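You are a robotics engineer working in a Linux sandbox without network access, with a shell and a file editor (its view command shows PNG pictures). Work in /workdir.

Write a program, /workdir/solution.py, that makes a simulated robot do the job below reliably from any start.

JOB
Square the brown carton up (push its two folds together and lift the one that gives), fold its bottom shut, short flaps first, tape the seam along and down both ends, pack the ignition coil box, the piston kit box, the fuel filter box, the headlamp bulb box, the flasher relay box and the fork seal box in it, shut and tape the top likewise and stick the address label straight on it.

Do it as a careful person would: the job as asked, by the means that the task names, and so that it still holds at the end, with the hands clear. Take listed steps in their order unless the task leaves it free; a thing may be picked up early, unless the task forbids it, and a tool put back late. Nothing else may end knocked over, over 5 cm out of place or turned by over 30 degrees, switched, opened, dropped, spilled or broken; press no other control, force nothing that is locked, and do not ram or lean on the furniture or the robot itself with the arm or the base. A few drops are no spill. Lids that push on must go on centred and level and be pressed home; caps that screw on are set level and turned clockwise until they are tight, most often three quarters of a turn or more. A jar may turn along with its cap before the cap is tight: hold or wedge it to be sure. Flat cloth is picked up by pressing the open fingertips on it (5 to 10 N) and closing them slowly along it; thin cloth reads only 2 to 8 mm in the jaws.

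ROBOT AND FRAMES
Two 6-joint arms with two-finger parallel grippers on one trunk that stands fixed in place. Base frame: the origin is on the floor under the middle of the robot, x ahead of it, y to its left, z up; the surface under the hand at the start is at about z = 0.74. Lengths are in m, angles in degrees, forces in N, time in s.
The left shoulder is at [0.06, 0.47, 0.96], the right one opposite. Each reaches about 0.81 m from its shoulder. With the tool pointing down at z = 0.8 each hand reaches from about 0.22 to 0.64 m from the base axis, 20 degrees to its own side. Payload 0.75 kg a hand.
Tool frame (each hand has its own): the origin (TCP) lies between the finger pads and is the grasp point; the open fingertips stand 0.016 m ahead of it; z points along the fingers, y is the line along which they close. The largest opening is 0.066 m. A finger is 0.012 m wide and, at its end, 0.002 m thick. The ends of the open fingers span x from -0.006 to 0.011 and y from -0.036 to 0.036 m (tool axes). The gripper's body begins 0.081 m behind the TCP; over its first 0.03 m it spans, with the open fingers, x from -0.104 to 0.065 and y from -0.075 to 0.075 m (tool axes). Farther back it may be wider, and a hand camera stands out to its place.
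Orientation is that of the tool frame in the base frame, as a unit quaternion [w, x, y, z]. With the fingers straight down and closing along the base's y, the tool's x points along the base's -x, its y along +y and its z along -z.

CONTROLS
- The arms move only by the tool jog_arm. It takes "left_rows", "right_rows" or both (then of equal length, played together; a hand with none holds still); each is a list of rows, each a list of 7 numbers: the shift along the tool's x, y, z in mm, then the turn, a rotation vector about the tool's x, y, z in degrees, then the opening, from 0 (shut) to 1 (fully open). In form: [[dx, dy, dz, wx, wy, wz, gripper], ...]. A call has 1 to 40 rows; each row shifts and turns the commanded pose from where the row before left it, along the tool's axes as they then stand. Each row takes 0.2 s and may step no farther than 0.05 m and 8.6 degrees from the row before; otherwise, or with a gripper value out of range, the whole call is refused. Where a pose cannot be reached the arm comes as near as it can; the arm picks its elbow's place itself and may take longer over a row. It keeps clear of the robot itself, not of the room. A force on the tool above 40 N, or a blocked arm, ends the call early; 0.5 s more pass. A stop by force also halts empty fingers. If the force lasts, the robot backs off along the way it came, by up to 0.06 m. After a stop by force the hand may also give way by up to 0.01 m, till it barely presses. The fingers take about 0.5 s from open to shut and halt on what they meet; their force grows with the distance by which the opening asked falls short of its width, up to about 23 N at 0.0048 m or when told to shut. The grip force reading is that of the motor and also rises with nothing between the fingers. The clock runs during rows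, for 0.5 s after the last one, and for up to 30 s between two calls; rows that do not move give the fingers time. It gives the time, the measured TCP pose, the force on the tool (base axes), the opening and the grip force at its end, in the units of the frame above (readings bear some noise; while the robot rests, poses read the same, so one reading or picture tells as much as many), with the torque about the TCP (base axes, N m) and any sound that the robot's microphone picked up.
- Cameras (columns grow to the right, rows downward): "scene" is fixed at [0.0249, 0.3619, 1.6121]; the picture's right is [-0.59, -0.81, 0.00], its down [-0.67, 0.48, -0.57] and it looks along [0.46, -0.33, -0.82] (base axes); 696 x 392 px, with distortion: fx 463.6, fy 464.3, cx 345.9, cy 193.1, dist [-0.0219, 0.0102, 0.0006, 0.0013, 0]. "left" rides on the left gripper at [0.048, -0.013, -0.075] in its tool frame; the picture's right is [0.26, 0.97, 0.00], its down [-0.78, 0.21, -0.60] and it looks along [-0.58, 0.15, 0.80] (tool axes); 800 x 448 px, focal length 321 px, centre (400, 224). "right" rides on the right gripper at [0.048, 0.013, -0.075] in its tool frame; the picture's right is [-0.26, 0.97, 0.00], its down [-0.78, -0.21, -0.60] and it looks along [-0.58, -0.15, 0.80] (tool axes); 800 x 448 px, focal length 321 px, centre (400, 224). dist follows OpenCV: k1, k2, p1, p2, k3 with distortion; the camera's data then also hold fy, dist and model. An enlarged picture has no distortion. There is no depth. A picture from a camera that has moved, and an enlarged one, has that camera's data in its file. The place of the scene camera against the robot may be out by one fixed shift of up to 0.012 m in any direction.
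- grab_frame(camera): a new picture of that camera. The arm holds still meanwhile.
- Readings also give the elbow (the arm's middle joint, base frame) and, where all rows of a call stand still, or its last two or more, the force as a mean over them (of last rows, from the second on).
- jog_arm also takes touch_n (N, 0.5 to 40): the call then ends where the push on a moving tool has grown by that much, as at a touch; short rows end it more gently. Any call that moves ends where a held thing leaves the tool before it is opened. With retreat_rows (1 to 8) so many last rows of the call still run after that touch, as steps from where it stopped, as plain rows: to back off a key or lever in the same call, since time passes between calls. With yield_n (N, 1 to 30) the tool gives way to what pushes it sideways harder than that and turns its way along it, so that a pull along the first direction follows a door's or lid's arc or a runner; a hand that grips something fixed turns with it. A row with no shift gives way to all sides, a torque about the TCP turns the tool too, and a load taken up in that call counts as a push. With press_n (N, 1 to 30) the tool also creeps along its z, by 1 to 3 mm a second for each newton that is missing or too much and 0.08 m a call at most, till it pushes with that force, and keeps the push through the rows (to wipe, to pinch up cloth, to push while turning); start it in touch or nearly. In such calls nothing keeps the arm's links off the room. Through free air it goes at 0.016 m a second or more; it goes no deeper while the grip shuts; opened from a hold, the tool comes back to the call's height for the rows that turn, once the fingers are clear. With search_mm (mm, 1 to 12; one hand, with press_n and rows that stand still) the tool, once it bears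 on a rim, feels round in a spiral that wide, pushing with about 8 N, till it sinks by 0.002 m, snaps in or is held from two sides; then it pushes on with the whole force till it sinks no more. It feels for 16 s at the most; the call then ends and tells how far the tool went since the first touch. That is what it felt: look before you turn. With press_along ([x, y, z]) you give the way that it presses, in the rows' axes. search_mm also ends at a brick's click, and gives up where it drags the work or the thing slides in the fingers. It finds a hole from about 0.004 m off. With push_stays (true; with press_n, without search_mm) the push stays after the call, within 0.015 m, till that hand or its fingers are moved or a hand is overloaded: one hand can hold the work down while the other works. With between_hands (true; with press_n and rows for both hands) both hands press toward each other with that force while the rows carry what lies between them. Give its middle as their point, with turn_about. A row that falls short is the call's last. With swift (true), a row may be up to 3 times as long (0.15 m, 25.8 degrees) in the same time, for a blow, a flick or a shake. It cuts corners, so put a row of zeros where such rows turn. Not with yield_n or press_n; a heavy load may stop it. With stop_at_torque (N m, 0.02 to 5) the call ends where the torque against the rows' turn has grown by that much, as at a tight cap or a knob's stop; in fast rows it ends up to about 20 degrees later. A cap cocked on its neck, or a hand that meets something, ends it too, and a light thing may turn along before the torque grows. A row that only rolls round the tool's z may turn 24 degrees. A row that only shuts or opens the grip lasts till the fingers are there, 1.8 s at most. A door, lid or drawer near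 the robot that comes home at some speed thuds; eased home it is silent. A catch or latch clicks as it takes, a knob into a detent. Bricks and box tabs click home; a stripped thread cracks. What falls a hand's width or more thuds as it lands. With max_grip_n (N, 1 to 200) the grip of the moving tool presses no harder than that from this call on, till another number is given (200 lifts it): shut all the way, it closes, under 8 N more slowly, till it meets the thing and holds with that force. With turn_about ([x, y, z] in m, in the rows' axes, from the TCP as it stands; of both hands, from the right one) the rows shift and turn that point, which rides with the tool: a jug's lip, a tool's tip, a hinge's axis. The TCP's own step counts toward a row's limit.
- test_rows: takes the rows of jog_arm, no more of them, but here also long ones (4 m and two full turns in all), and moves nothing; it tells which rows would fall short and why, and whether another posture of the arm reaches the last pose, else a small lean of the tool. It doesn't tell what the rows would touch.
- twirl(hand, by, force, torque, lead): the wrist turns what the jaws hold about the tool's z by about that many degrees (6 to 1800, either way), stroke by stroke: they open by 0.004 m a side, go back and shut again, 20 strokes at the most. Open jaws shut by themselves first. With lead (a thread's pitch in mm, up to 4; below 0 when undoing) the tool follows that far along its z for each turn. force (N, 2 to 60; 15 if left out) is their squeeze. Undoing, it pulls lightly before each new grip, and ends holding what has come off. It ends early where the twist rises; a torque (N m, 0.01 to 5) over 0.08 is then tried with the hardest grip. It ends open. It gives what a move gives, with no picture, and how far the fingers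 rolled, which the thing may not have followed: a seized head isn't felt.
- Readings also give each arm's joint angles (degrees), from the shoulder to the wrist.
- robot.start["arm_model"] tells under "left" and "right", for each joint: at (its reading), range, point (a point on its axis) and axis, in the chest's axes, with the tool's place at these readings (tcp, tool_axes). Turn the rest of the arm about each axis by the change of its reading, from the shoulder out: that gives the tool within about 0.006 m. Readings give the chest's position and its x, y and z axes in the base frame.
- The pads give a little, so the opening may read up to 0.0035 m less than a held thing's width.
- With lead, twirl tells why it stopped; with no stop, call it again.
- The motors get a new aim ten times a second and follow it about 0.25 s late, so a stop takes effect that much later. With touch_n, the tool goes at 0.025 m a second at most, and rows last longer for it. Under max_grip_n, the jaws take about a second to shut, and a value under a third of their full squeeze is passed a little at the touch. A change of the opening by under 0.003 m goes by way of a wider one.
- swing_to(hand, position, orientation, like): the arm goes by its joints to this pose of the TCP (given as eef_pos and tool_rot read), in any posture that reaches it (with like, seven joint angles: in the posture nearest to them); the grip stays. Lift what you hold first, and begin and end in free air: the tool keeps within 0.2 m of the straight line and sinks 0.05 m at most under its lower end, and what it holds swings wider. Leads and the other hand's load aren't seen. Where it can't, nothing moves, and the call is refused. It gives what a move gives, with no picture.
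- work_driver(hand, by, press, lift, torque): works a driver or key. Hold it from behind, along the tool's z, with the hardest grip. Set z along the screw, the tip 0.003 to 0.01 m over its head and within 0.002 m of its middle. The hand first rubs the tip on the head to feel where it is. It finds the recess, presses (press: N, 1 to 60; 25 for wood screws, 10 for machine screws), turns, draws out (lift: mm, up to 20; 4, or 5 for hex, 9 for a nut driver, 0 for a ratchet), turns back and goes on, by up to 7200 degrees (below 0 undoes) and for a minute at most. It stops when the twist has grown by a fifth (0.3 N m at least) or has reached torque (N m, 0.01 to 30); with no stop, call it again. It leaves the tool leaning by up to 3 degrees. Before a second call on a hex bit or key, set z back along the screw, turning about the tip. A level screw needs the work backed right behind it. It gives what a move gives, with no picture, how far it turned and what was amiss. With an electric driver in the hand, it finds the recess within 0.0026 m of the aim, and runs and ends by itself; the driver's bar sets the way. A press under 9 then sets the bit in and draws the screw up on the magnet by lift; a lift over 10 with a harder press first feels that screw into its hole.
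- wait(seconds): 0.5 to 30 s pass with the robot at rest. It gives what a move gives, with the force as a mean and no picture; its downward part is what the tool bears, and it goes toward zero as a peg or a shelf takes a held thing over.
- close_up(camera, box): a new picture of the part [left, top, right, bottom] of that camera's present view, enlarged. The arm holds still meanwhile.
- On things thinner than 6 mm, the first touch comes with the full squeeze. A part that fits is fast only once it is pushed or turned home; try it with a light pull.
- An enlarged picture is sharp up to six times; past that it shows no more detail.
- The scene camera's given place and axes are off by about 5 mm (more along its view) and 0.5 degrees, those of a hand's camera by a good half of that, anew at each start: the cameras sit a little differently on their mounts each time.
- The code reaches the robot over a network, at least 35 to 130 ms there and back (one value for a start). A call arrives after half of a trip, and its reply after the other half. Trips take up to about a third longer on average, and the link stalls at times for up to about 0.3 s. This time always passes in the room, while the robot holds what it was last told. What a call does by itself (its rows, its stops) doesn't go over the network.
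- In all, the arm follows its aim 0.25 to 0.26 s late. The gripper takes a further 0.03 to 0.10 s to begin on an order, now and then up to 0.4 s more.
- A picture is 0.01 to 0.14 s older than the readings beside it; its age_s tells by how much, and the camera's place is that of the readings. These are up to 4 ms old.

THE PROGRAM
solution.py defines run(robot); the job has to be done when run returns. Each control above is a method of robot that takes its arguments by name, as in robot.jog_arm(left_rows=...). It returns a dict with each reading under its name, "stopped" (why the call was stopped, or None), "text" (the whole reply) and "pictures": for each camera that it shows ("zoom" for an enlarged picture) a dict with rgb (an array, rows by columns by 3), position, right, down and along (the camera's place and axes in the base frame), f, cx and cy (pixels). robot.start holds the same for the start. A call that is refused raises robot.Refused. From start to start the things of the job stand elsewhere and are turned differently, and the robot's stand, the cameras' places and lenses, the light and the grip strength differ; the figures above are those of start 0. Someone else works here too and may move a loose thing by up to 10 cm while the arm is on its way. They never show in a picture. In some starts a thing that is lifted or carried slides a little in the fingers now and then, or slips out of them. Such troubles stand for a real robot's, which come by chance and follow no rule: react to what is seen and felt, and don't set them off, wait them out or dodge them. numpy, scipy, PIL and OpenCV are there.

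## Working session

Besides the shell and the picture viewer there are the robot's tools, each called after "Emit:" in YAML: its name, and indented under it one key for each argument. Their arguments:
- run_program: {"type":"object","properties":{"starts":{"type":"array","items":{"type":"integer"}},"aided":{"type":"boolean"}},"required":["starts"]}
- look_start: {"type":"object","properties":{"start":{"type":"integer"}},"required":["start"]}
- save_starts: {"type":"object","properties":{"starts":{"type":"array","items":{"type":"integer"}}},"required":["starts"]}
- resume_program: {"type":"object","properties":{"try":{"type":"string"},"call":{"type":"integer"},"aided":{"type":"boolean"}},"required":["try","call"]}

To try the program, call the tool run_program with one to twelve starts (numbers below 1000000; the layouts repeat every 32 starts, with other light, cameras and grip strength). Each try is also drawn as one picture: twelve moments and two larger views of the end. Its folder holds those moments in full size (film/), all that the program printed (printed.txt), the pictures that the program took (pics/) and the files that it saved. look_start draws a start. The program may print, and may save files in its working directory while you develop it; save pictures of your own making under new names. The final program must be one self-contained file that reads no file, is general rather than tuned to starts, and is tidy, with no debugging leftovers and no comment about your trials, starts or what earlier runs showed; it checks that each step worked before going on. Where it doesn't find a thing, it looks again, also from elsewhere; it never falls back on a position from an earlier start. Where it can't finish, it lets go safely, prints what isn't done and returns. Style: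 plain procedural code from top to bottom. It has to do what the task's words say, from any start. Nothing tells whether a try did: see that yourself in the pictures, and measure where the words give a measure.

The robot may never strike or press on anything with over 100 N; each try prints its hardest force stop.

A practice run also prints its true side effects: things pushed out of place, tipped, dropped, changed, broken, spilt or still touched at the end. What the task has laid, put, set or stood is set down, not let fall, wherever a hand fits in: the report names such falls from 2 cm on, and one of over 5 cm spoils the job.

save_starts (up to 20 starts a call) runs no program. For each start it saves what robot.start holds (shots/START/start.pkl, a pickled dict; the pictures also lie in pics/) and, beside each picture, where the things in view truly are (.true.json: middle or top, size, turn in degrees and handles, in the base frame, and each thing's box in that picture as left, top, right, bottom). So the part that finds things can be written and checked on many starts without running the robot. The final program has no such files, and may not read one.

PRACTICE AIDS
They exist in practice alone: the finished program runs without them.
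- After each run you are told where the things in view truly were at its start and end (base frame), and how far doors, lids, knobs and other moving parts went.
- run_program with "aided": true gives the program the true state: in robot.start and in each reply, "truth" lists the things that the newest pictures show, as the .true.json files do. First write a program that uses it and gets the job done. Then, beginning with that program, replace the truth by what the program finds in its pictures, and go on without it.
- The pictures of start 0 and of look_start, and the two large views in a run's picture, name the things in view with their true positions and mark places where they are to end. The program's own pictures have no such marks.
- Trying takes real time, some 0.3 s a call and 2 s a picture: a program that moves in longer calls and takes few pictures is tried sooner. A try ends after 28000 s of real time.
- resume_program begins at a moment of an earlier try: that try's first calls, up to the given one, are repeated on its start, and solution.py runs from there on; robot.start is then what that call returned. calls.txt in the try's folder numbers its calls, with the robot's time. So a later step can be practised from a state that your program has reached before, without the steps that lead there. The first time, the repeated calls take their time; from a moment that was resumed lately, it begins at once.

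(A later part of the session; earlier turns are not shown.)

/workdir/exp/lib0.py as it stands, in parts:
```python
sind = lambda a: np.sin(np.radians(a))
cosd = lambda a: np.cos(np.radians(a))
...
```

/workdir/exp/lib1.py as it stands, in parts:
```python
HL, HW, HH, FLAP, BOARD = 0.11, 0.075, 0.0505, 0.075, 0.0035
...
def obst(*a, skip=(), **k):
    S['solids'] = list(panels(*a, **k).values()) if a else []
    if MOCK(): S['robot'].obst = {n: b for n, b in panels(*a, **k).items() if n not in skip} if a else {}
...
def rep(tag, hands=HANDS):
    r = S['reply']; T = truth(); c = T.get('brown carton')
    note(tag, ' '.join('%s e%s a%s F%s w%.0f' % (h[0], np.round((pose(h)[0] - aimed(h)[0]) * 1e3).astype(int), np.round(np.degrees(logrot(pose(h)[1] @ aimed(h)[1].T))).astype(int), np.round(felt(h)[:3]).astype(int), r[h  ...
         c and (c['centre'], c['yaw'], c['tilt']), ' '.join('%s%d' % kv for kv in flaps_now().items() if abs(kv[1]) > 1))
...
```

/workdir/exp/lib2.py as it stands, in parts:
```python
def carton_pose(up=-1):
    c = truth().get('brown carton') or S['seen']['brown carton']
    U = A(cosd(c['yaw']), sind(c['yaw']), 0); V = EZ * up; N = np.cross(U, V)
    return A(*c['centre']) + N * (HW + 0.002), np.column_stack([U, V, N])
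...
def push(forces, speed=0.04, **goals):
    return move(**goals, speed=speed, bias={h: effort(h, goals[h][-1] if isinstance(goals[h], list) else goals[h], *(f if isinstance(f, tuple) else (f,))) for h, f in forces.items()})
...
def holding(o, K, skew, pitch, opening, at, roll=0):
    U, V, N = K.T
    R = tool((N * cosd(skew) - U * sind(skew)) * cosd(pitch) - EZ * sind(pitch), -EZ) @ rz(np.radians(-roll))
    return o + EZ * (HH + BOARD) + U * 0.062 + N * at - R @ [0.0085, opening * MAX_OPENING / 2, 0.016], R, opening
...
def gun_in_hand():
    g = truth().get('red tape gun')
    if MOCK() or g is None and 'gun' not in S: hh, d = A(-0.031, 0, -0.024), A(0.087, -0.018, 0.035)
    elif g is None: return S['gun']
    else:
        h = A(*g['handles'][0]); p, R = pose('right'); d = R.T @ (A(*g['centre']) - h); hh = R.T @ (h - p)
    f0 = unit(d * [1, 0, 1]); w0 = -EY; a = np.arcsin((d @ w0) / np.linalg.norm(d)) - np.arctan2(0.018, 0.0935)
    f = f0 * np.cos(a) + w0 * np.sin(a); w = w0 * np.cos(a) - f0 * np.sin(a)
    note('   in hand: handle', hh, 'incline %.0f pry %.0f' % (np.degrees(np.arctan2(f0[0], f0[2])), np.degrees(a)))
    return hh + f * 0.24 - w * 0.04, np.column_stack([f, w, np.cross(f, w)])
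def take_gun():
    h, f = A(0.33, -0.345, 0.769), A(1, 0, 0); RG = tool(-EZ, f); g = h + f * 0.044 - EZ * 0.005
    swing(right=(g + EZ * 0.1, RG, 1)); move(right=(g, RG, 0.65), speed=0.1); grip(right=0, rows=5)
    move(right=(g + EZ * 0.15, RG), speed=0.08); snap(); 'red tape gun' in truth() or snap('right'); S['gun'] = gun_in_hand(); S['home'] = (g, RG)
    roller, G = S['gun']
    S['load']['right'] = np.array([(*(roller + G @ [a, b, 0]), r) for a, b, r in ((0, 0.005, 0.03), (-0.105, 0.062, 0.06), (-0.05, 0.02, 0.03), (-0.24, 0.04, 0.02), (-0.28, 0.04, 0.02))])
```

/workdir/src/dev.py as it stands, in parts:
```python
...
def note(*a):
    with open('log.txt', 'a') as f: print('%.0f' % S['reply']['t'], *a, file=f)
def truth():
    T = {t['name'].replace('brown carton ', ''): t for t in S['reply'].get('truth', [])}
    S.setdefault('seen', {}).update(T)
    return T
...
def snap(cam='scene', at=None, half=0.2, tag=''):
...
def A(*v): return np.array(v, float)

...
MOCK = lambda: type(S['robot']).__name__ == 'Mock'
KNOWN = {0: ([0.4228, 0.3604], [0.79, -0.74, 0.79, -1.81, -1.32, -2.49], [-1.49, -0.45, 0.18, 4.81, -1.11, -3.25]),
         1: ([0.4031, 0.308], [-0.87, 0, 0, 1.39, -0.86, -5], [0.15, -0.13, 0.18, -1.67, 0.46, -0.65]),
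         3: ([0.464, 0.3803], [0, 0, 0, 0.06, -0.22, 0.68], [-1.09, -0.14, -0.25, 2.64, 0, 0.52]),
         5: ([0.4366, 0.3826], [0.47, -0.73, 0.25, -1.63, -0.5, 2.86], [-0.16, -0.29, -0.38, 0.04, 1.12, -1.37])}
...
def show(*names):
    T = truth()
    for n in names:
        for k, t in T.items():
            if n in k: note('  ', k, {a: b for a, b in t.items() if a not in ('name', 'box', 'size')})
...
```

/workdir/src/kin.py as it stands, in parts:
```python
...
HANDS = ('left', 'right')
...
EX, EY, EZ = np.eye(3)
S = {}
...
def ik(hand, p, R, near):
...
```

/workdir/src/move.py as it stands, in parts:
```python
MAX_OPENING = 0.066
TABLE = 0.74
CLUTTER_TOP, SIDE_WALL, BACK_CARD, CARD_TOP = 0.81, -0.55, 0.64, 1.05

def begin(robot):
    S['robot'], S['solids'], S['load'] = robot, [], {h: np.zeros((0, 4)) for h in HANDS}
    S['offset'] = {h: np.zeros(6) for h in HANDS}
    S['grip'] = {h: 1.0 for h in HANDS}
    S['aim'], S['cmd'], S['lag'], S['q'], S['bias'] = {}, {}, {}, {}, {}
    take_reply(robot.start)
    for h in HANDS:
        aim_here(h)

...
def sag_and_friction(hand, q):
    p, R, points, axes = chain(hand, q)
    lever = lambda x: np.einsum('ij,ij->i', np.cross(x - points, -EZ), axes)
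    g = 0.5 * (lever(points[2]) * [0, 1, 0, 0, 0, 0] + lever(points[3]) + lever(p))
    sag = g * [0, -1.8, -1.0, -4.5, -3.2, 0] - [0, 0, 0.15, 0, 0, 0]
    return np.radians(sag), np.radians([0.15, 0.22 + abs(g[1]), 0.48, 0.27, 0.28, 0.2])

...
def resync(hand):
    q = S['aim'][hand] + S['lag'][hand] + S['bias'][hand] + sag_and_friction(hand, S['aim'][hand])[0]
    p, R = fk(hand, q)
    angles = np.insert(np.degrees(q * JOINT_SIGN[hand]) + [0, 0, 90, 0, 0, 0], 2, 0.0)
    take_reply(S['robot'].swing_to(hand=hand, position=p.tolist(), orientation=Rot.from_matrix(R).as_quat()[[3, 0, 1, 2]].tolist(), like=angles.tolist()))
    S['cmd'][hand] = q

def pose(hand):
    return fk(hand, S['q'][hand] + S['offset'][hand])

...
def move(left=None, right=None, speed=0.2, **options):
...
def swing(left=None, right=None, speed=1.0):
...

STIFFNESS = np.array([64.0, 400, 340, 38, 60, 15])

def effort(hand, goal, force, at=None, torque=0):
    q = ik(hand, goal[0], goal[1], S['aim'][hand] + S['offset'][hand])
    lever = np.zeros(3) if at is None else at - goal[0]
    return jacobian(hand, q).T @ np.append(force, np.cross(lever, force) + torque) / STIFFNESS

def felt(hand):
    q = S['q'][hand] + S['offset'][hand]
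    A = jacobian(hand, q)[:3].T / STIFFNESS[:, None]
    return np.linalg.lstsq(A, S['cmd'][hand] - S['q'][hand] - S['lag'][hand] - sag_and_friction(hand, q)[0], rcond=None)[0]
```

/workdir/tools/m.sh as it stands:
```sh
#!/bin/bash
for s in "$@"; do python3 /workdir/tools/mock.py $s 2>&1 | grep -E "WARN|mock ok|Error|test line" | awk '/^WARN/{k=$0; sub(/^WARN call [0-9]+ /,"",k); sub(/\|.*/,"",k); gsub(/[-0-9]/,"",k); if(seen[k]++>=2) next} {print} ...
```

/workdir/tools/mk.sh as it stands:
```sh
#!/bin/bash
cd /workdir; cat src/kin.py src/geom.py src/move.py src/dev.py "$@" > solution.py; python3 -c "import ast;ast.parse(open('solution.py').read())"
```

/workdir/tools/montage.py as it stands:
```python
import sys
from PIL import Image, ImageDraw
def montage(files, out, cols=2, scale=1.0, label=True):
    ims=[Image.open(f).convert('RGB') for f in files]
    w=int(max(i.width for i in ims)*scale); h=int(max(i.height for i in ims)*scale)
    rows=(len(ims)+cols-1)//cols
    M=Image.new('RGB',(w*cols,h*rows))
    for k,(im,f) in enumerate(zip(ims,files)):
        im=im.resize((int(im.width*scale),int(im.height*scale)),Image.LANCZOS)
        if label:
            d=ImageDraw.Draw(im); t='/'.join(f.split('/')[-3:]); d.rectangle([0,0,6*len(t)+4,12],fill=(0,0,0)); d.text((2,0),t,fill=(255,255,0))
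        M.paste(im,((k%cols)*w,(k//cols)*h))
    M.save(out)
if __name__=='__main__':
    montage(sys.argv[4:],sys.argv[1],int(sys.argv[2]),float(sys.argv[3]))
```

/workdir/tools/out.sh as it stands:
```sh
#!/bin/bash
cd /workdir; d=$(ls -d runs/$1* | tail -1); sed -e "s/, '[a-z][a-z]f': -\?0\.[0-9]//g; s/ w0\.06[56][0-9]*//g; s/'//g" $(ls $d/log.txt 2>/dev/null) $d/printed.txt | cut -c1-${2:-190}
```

View /workdir/view/a.png

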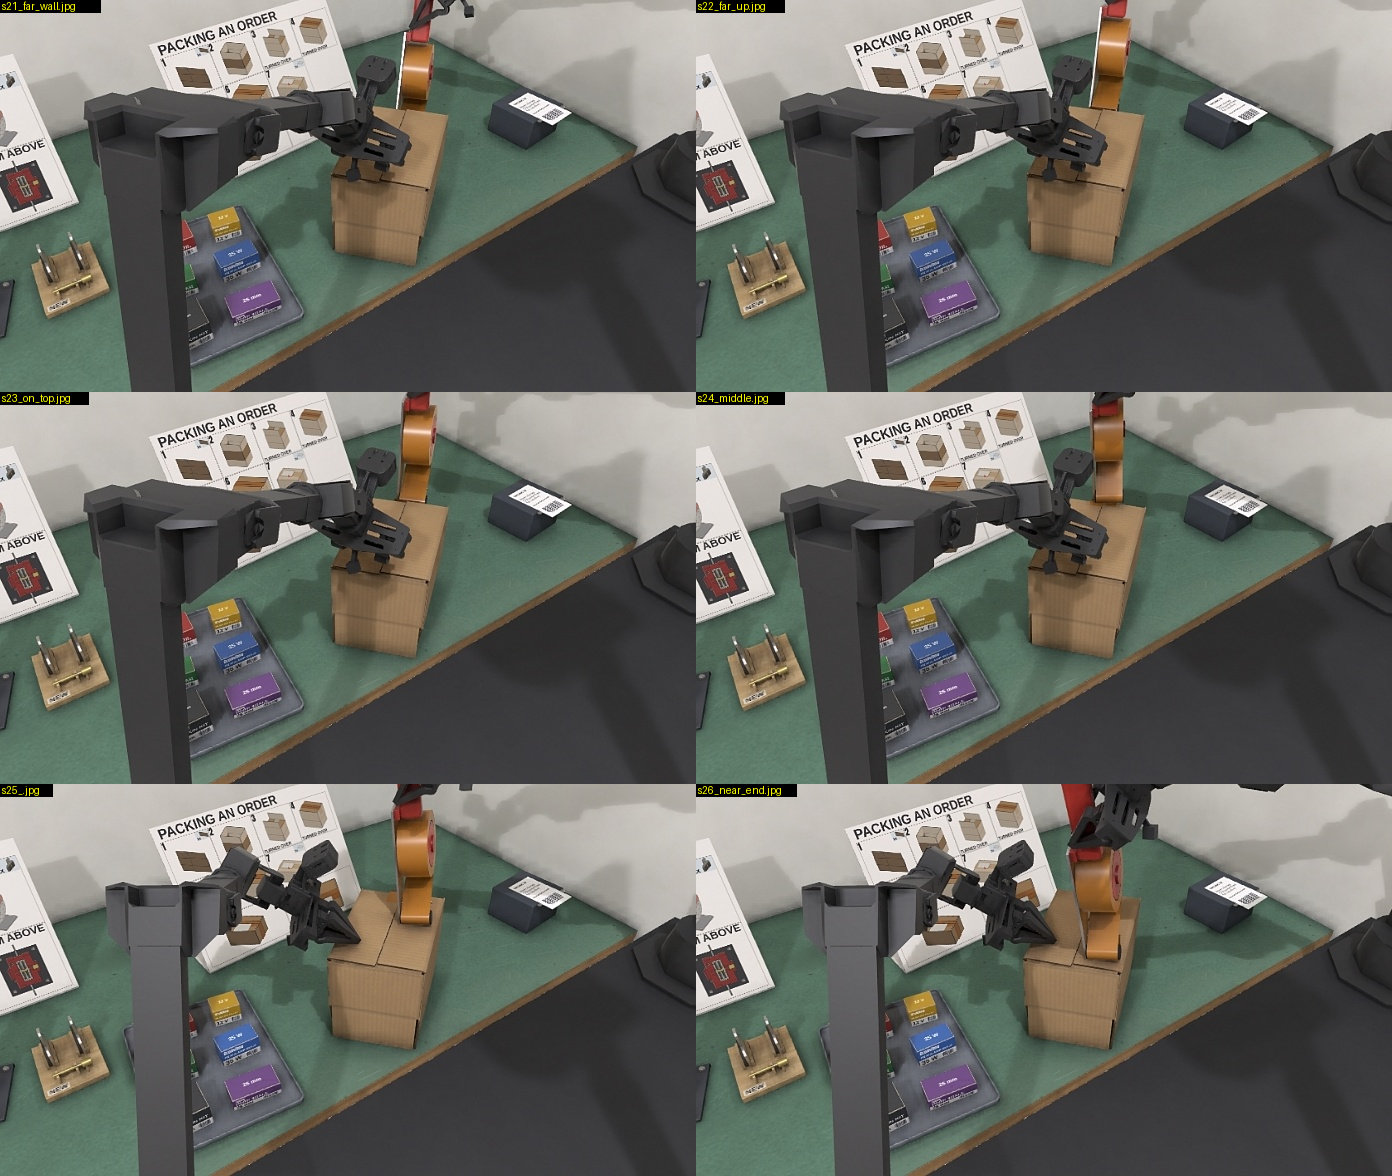

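```bash
cd /workdir/runs/047_start3; python3 - <<'E'
import cv2,numpy as np
ims=[cv2.resize(cv2.imread(f)[40:220,300:480],None,fx=3.6,fy=3.6,interpolation=cv2.INTER_CUBIC) for f in ('s25_.jpg','s26_near_end.jpg')]
cv2.imwrite('/workdir/view/a.png',np.hstack(ims))
E
tail -25 calls.txt | tr '\n' ';'
```

```text
133 199.9 s jog_arm;134 201.4 s jog_arm;135 203.2 s jog_arm;136 205.7 s jog_arm;137 205.8 s grab_frame;138 213.8 s jog_arm;139 213.8 s grab_frame;140 215.3 s jog_arm;141 216.4 s jog_arm;142 216.5 s grab_frame;143 217.2 s jog_arm;144 217.3 s grab_frame;145 219.4 s jog_arm;146 219.5 s grab_frame;147 220.9 s jog_arm;148 221.7 s jog_arm;149 222.4 s jog_arm;150 224.1 s jog_arm;151 224.2 s grab_frame;152 227.3 s jog_arm;153 227.4 s grab_frame;154 230.7 s jog_arm;155 230.8 s grab_frame;156 235.2 s jog_arm;157 235.2 s grab_frame;
```

View /workdir/view/a.png

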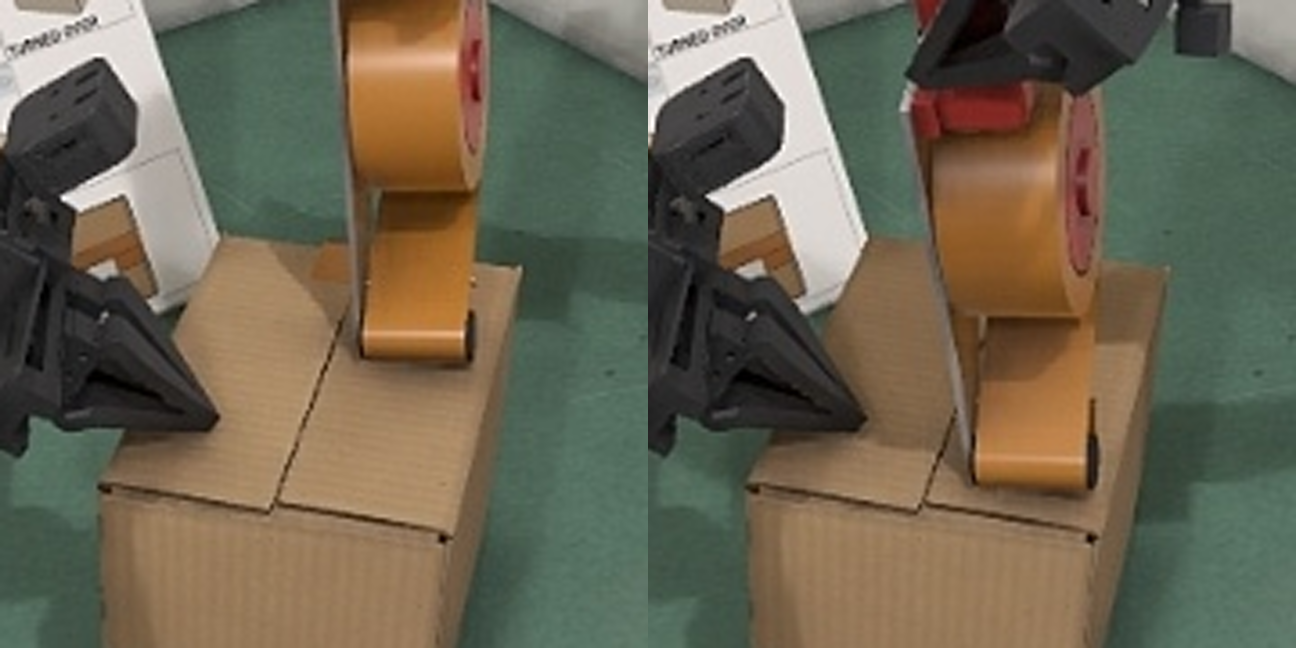

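```bash
cd /workdir
python3 - <<'E'
s=open('src/move.py').read()
s=s.replace("    S['grip'] = {h: 1.0 for h in HANDS}\n","    S['grip'] = {h: 1.0 for h in HANDS}\n    S['weight'] = {h: (0.0, np.zeros(3)) for h in HANDS}\n")
s=s.replace("    return np.radians(sag), np","    weight, middle = S['weight'][hand]\n    return np.radians(sag) - weight * lever(p + R @ middle) / STIFFNESS, np")
s=s.replace("\nSTIFFNESS = np.array([64.0, 400, 340, 38, 60, 15])\n","")
s=s.replace("TABLE = 0.74\n","TABLE = 0.74\nSTIFFNESS = np.array([64.0, 400, 340, 38, 60, 15])\n")
s=s.replace("    q = ik(hand, goal[0], goal[1], S['aim'][hand] + S['offset'][hand])\n    lever","    q = ik(hand, goal[0], goal[1], S['aim'][hand] + S['offset'][hand])\n    if q is None:\n        raise ValueError('%s hand cannot reach %s' % (hand, np.round(goal[0], 3)))\n    lever")
open('src/move.py','w').write(s)
s=open('exp/lib2.py').read()
s=s.replace("return hh + f * 0.24 - w * 0.04, np","return hh + f * 0.235 - w * 0.033, np").replace("    note('   in hand: handle', hh, 'incline %.0f pry %.0f' % (np.degrees(np.arctan2(f0[0], f0[2])), np.degrees(a)))\n","    S['inhand'] = 'hh%s incl %.0f pry %.0f' % ((hh * 1e3).round().astype(int), np.degrees(np.arctan2(f0[0], f0[2])), np.degrees(a))\n")
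s=s.replace("""S['home'] = (g, RG)
    roller, G = S['gun']
""","""S['home'] = (g, RG); carry_gun()
def carry_gun():
    roller, G = S['gun']; S['weight']['right'] = (4.5, roller + G @ [-0.11, 0.045, 0])
""")
open('exp/lib2.py','w').write(s)
E
cat > exp/e27.py <<'E'
def resume(robot, left, right):
    begin(robot); S['grip'].update(left=left, right=right)
    S['offset'] = {'left': np.radians(KNOWN[3][1]), 'right': np.radians(KNOWN[3][2])}
    for h in HANDS: resync(h)
def tape(o, K, leg=0.05, wall=4, press=6):
    U, V, N = K.T; top = o + EZ * (HH + BOARD); E, RR = HL + BOARD, 0.012
    def gun(p, t):
        f = -EZ * cosd(t) - U * sind(t); w = -U * cosd(t) + EZ * sind(t)
        R = np.column_stack([f, w, np.cross(f, w)]) @ S['gun'][1].T
        return p - R @ S['gun'][0], R
    extra = np.zeros(3)
    def go(u, z, a, t, force, off=0.0, tag='', speed=0.03):
        n = U * sind(a) + EZ * cosd(a); m = U * cosd(a) - EZ * sind(a); p = top + U * u + EZ * z + n * (RR + off)
        push({'right': (-n * force + m * extra[0] + N * extra[1] + n * extra[2], p)}, speed, right=gun(p, t))
        snap(at=top - U * 0.04 + EZ * 0.08, half=0.17, tag=tag); r, G = gun_in_hand(); q, R = pose('right')
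        e = (q + R @ r - p) @ np.column_stack([m, N, n]); e0 = (q + R @ S['gun'][0] - p) @ np.column_stack([m, N, n])
        c = truth().get('brown carton')
        note('u%.0f z%.0f a%d t%d' % (u * 1e3, z * 1e3, a, t), 'true e', (e * 1e3).round().astype(int), 'rigid e', (e0 * 1e3).round().astype(int), 'ff', extra.round(1), 'felt', (felt('right') @ np.column_stack([m, N, n])).round().astype(int),
             'read', (-A(*S['reply']['right_force']) @ np.column_stack([m, N, n])).round().astype(int), S['inhand'], c and (c['centre'], c['yaw']), tag)
        extra[:] -= e * [150, 150, 300 if force == 0 else 0]
    obst(o, K, {(-1, s): 90 for s in 'rlfb'}, skip=['flapf-1', 'flapb-1', 'flapr-1'])
    swing(right=[gun(top - U * (E + 0.05) + EZ * 0.03, -25), gun(top, 0)], speed=0.7); snap(); S['gun'] = gun_in_hand()
    go(-E, -leg, -90, -25, 0, 0.02, speed=0.1); go(-E, -leg, -90, -25, 0, 0.008); go(-E, -leg, -90, -25, 0, 0.004); extra[2] = 0
    for z in (-leg, -0.04, -0.03, -0.02, -0.01, 0): go(-E, z, -90, -25, wall)
    for a in (-60, -30, 0): go(-E, 0, a, -20, wall)
    for u in np.arange(-0.1, 0.0, 0.012): go(u, 0, 0, -15, press)
    snap(at=top - U * 0.04, half=0.12); show('tape')
def run(robot):
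    resume(robot, 0.6, 0); snap()
    if MOCK(): robot.truth[0].update(centre=[0.445, 0.015, 0.866], yaw=130)
    o, K = carton_pose(); S['gun'] = gun_in_hand(); carry_gun()
    if MOCK(): swing(left=holding(o, K, 70, 50, 0.6, -0.02))
    push({'left': -EZ * 22}, left=holding(o, K, 70, 50, 0.6, -0.02)); snap(); rep('held')
    tape(*carton_pose())
E
tools/mk.sh exp/lib0.py exp/lib1.py exp/lib2.py exp/e27.py; tools/m.sh 3 | grep -v table | tail -4
```

```text
WARN call 24 {'right q5': -1} | push return move(**goals, speed=speed, bias={h: effort(h, goals[h][-1] if i
mock ok, t=34
```

Emit:
resume_program:
  try: "047_start3"
  call: 137
  aided: true

```text
start 3: the program ran to its end; ended at 243 s after 54 calls; force stops 0; side effects: post carton back bottom is still touched; post carton front bottom is still touched; post gun is still touched; picture: runs/048_start3/film.png
truly, at the start (base frame, m): brown carton middle [0.426, 0.034, 0.742], turned -91.0 degrees; ignition coil box middle [0.537, 0.35, 0.764], turned -94.0 degrees; brown carton inside top [0.382, 0.035, 0.818], turned -91.0 degrees; piston kit box middle [0.353, 0.382, 0.765], turned -92.0 degrees; fuel filter box middle [0.444, 0.37, 0.762], turned -99.0 degrees; headlamp bulb box middle [0.433, 0.26, 0.763], turned -93.0 degrees; flasher relay box middle [0.526, 0.241, 0.763], turned -100.0 degrees; fork seal box middle [0.342, 0.276, 0.756], turned -98.0 degrees; address label middle [0.415, -0.481, 0.815], turned -84.0 degrees; brown carton back bottom flap middle [0.334, -0.113, 0.751], turned to 0.0 degrees (shut 90.0, open 0.0); brown carton right bottom flap middle [0.337, -0.149, 0.744], turned to -0.0 degrees (shut 90.0, open 0.0); brown carton front bottom flap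 middle [0.338, 0.036, 0.742], turned to 0.0 degrees (shut 90.0, open 0.0); brown carton left bottom flap middle [0.342, 0.071, 0.748], turned to 0.0 degrees (shut 90.0, open 0.0); brown carton back wall middle [0.423, -0.116, 0.751], turned to 178.0 degrees (shut 90.0, open 0.0); order tray middle [0.438, 0.315, 0.746], turned -96.0 degrees; new pad pin middle [0.537, 0.508, 0.766], turned 35.0 degrees
truly, at the end (base frame, m): brown carton middle [0.427, 0.004, 0.866], turned 122.0 degrees; ignition coil box middle [0.537, 0.35, 0.764], turned -94.0 degrees; piston kit box middle [0.353, 0.382, 0.765], turned -92.0 degrees; fuel filter box middle [0.444, 0.37, 0.762], turned -99.0 degrees; headlamp bulb box middle [0.433, 0.26, 0.763], turned -93.0 degrees; flasher relay box middle [0.526, 0.241, 0.763], turned -100.0 degrees; fork seal box middle [0.342, 0.276, 0.756], turned -98.0 degrees; address label middle [0.415, -0.481, 0.815], turned -84.0 degrees; brown carton right bottom flap middle [0.326, 0.023, 0.913], turned to 90.0 degrees (shut 90.0, open 0.0); brown carton front bottom flap middle [0.395, -0.016, 0.917], turned to 90.3 degrees (shut 90.0, open 0.0); brown carton right wall middle [0.304, 0.055, 0.866], turned to 92.4 degrees (shut 90.0, open 0.0); brown carton back bottom flap middle [0.333, -0.063, 0.917], turned to 90.3 degrees (shut 90.0, open 0.0); red tape gun middle [0.444, -0.11, 1.051], turned 135.0 degrees; brown carton back wall middle [0.301, -0.084, 0.866], turned to 87.6 degrees (shut 90.0, open 0.0); brown carton left bottom flap middle [0.402, -0.103, 0.913], turned to 90.0 degrees (shut 90.0, open 0.0); brown carton right top flap middle [0.304, 0.055, 0.781], turned to -0.0 degrees (shut 90.0, open 0.0)
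truly, parts that move: brown carton back bottom flap turns from 90 (shut) to 0 (open) degrees: 0 at the start, -7.1 to 90.3 on the way, 90.3 at the end; brown carton right bottom flap turns from 90 (shut) to 0 (open) degrees: -0 at the start, -0 to 92.5 on the way, 90 at the end; brown carton front bottom flap turns from 90 (shut) to 0 (open) degrees: 0 at the start, -0.3 to 90.3 on the way, 90.3 at the end; brown carton left bottom flap turns from 90 (shut) to 0 (open) degrees: 0 at the start, 0 to 90 on the way, 90 at the end; brown carton back wall turns from 90 (shut) to 0 (open) degrees: 178 at the start, 87.6 to 178 on the way, 87.6 at the end; brown carton right wall turns from 90 (shut) to 0 (open) degrees: 87.3 at the start, 87.3 to 92.4 on the way, 92.4 at the end; brown carton left wall turns from 90 (shut) to 0 (open) degrees: 87.3 at the start, 87.3 to 92.4 on the way, 92.4 at the end; brown carton back top flap turns from 90 (shut) to 0 (open) degrees: 0.3 at the start, 0.3 to 0.9 on the way, 0.7 at the end
```

```bash
cd /workdir; tools/out.sh 048 200 | head -70
```

```text
209 held l e[6 8 0] a[1 0 0] F[  3  -9 -27] w40 r e[-1  0  0] a[0 0 0] F[-1  0 -6] w22 ([0.439, 0.014, 0.869], 130.0, 90) rb90 fb90 rw92 bb90 bw87 ft-4
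218 u-114 z-50 a-90 t-25 true e [-3  0 -4] rigid e [-2  0 -3] ff [0. 0. 0.] felt [0 3 0] read [2 1 0] hh[-14   0 -31] incl 44 pry -1 ([0.439, 0.014, 0.869], 130.0) 
219 u-114 z-50 a-90 t-25 true e [-6  0  4] rigid e [-6  1  6] ff [ 0.4 -0.   1.1] felt [1 2 0] read [ 4  6 -3] hh[-14  -1 -31] incl 44 pry -1 ([0.439, 0.014, 0.869], 130.0) 
220 u-114 z-50 a-90 t-25 true e [-3 -1 -2] rigid e [-2 -2 -2] ff [ 1.2 -0.1 -0. ] felt [ 4  4 -1] read [ 4  6 -3] hh[-15  -1 -31] incl 44 pry -1 ([0.439, 0.014, 0.869], 130.0) 
221 u-114 z-50 a-90 t-25 true e [-5 -1  1] rigid e [-1  0 -3] ff [1.6 0.1 0. ] felt [ 3  3 -5] read [ 4  6 -7] hh[-13   1 -31] incl 43 pry 1 ([0.439, 0.014, 0.869], 130.0) 
222 u-114 z-40 a-90 t-25 true e [-4 -1  0] rigid e [ 1 -2 -6] ff [2.4 0.3 0. ] felt [ 1  4 -4] read [ 6  1 -6] hh[-14   1 -31] incl 44 pry 2 ([0.439, 0.014, 0.869], 130.0) 
223 u-114 z-30 a-90 t-25 true e [-2 -4  0] rigid e [ 5 -3 -8] ff [3.1 0.4 0. ] felt [ 0  1 -4] read [ 7  0 -5] hh[-14   2 -31] incl 44 pry 3 ([0.439, 0.014, 0.869], 130.0) 
224 u-114 z-20 a-90 t-25 true e [-3 -4  0] rigid e [ 4 -3 -9] ff [3.4 0.9 0. ] felt [ 1  4 -4] read [ 8  1 -5] hh[-14   2 -31] incl 43 pry 3 ([0.439, 0.014, 0.869], 130.0) 
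225 u-114 z-10 a-90 t-25 true e [-2 -2 -1] rigid e [ 4 -3 -9] ff [3.9 1.6 0. ] felt [ 2  6 -5] read [ 7  2 -5] hh[-14   2 -31] incl 44 pry 2 ([0.439, 0.014, 0.869], 130.0) 
226 u-114 z0 a-90 t-25 true e [-2 -1 -2] rigid e [  5  -1 -10] ff [4.2 1.9 0. ] felt [ 1  3 -4] read [ 8  2 -5] hh[-14   1 -31] incl 44 pry 2 ([0.439, 0.014, 0.869], 130.0) 
227 u-114 z0 a-60 t-20 true e [ 39  -2 -42] rigid e [ 42  -1 -42] ff [4.6 2.  0. ] felt [-1  5  0] read [4 5 2] hh[-14  -1 -31] incl 43 pry 0 ([0.438, 0.014, 0.869], 130.0) 
228 u-114 z0 a-30 t-20 true e [10  4 -9] rigid e [10  6 -7] ff [-1.2  2.3  0. ] felt [-3  0 -3] read [2 4 0] hh[-13  -1 -31] incl 43 pry -1 ([0.439, 0.018, 0.866], 132.0) 
229 u-114 z0 a0 t-20 true e [-23   4 -12] rigid e [-25   7 -11] ff [-2.7  1.7  0. ] felt [-1 -1 -4] read [2 4 2] hh[-13  -1 -31] incl 43 pry -1 ([0.439, 0.018, 0.866], 132.0) 
231 u-100 z0 a0 t-15 true e [-26   8 -19] rigid e [-26   8 -16] ff [0.8 1.  0. ] felt [3 4 1] read [5 5 1] hh[-13   0 -30] incl 44 pry -0 ([0.439, 0.018, 0.866], 132.0) 
232 u-88 z0 a0 t-15 true e [-39   3 -27] rigid e [-16   5 -16] ff [ 4.6 -0.2  0. ] felt [6 8 5] read [7 7 2] hh[-12   5 -30] incl 43 pry 7 ([0.439, 0.018, 0.866], 132.0) 
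233 u-76 z0 a0 t-15 true e [-48  11 -28] rigid e [  3   5 -13] ff [10.4 -0.6  0. ] felt [9 7 6] read [10  7  2] hh[-13   6 -28] incl 47 pry 14 ([0.433, 0.013, 0.866], 130.0) 
234 stopped stopped in row 2 (right hand): the arm was blocked; the commanded pose is now the measured one
236 u-64 z0 a0 t-15 true e [-55  43 -30] rigid e [-29   6 -18] ff [17.7 -2.3  0. ] felt [2 0 1] read [ 2 -2  6] hh[ -9   1 -25] incl 53 pry 6 ([0.43, 0.009, 0.866], 126.0) 
237 stopped stopped in row 4 (right hand): the arm was blocked; the commanded pose is now the measured one
239 u-52 z0 a0 t-15 true e [71 36 -3] rigid e [54 -3 12] ff [26.  -8.8  0. ] felt [ 0  4 -1] read [0 3 2] hh[  8  -2 -21] incl 51 pry -4 ([0.427, 0.004, 0.866], 122.0) 
240 u-40 z0 a0 t-15 true e [110  22  11] rigid e [ 97 -14  30] ff [ 15.3 -14.2   0. ] felt [1 5 1] read [1 4 4] hh[  8  -2 -22] incl 50 pry -2 ([0.427, 0.004, 0.866], 122.0) 
241 u-28 z0 a0 t-15 true e [-12  -4  -4] rigid e [-26 -40  18] ff [ -1.2 -17.5   0. ] felt [ 0 -1 -5] read [ 0  3 -1] hh[  8  -2 -22] incl 51 pry -3 ([0.427, 0.004, 0.866], 122.0) 
242 u-16 z0 a0 t-15 true e [-1 -3 -3] rigid e [-18 -39  17] ff [  0.5 -17.    0. ] felt [ 0  2 -3] read [ 0  6 -2] hh[  8  -3 -21] incl 51 pry -4 ([0.427, 0.004, 0.866], 122.0) 
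243 u-4 z0 a0 t-15 true e [-3 -1 -4] rigid e [-18 -38  17] ff [  0.7 -16.5   0. ] felt [ 0  2 -3] read [0 1 1] hh[  8  -2 -22] incl 51 pry -3 ([0.427, 0.004, 0.866], 122.0) 
243    red tape gun {centre: [0.444, -0.11, 1.051], yaw: 135.0, tilt: 89, foot_top_z: [0.885, 1.216], handles: [[0.453, -0.117, 1.145]]}
```

```bash
cd /workdir/runs/048_start3; ls *.jpg | wc -l; python3 ../../tools/montage.py /workdir/view/a.png 3 0.66 s07_.jpg s12_.jpg s13_.jpg s14_.jpg s15_.jpg s17_.jpg s21_.jpg s22_.jpg s25_.jpg
```

```text
25
```

View /workdir/view/a.png

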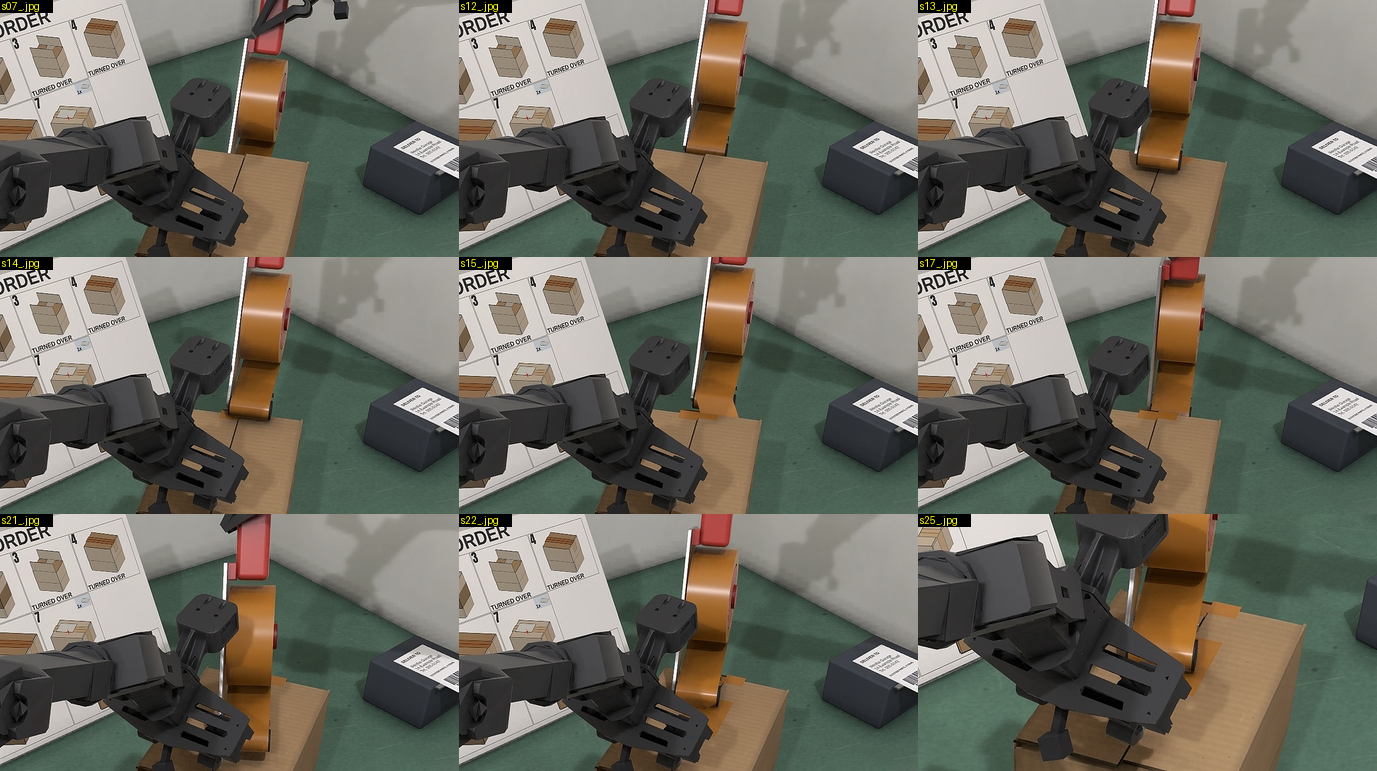

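```bash
cd /workdir; ls; ls runs | tail -5; wc -l src/*.py exp/lib*.py exp/e2[2-7].py
```

```text
exp
pics
runs
shots
solution.py
src
start0
tools
view
044_start3
045_start3
046_start3
047_start3
048_start3
   25 src/base0.py
   74 src/dev.py
   11 src/geom.py
   85 src/kin.py
  229 src/move.py
   29 exp/lib0.py
   95 exp/lib1.py
   83 exp/lib2.py
   34 exp/e22.py
   13 exp/e23.py
   36 exp/e24.py
   34 exp/e25.py
    6 exp/e26.py
   34 exp/e27.py
  788 total
```

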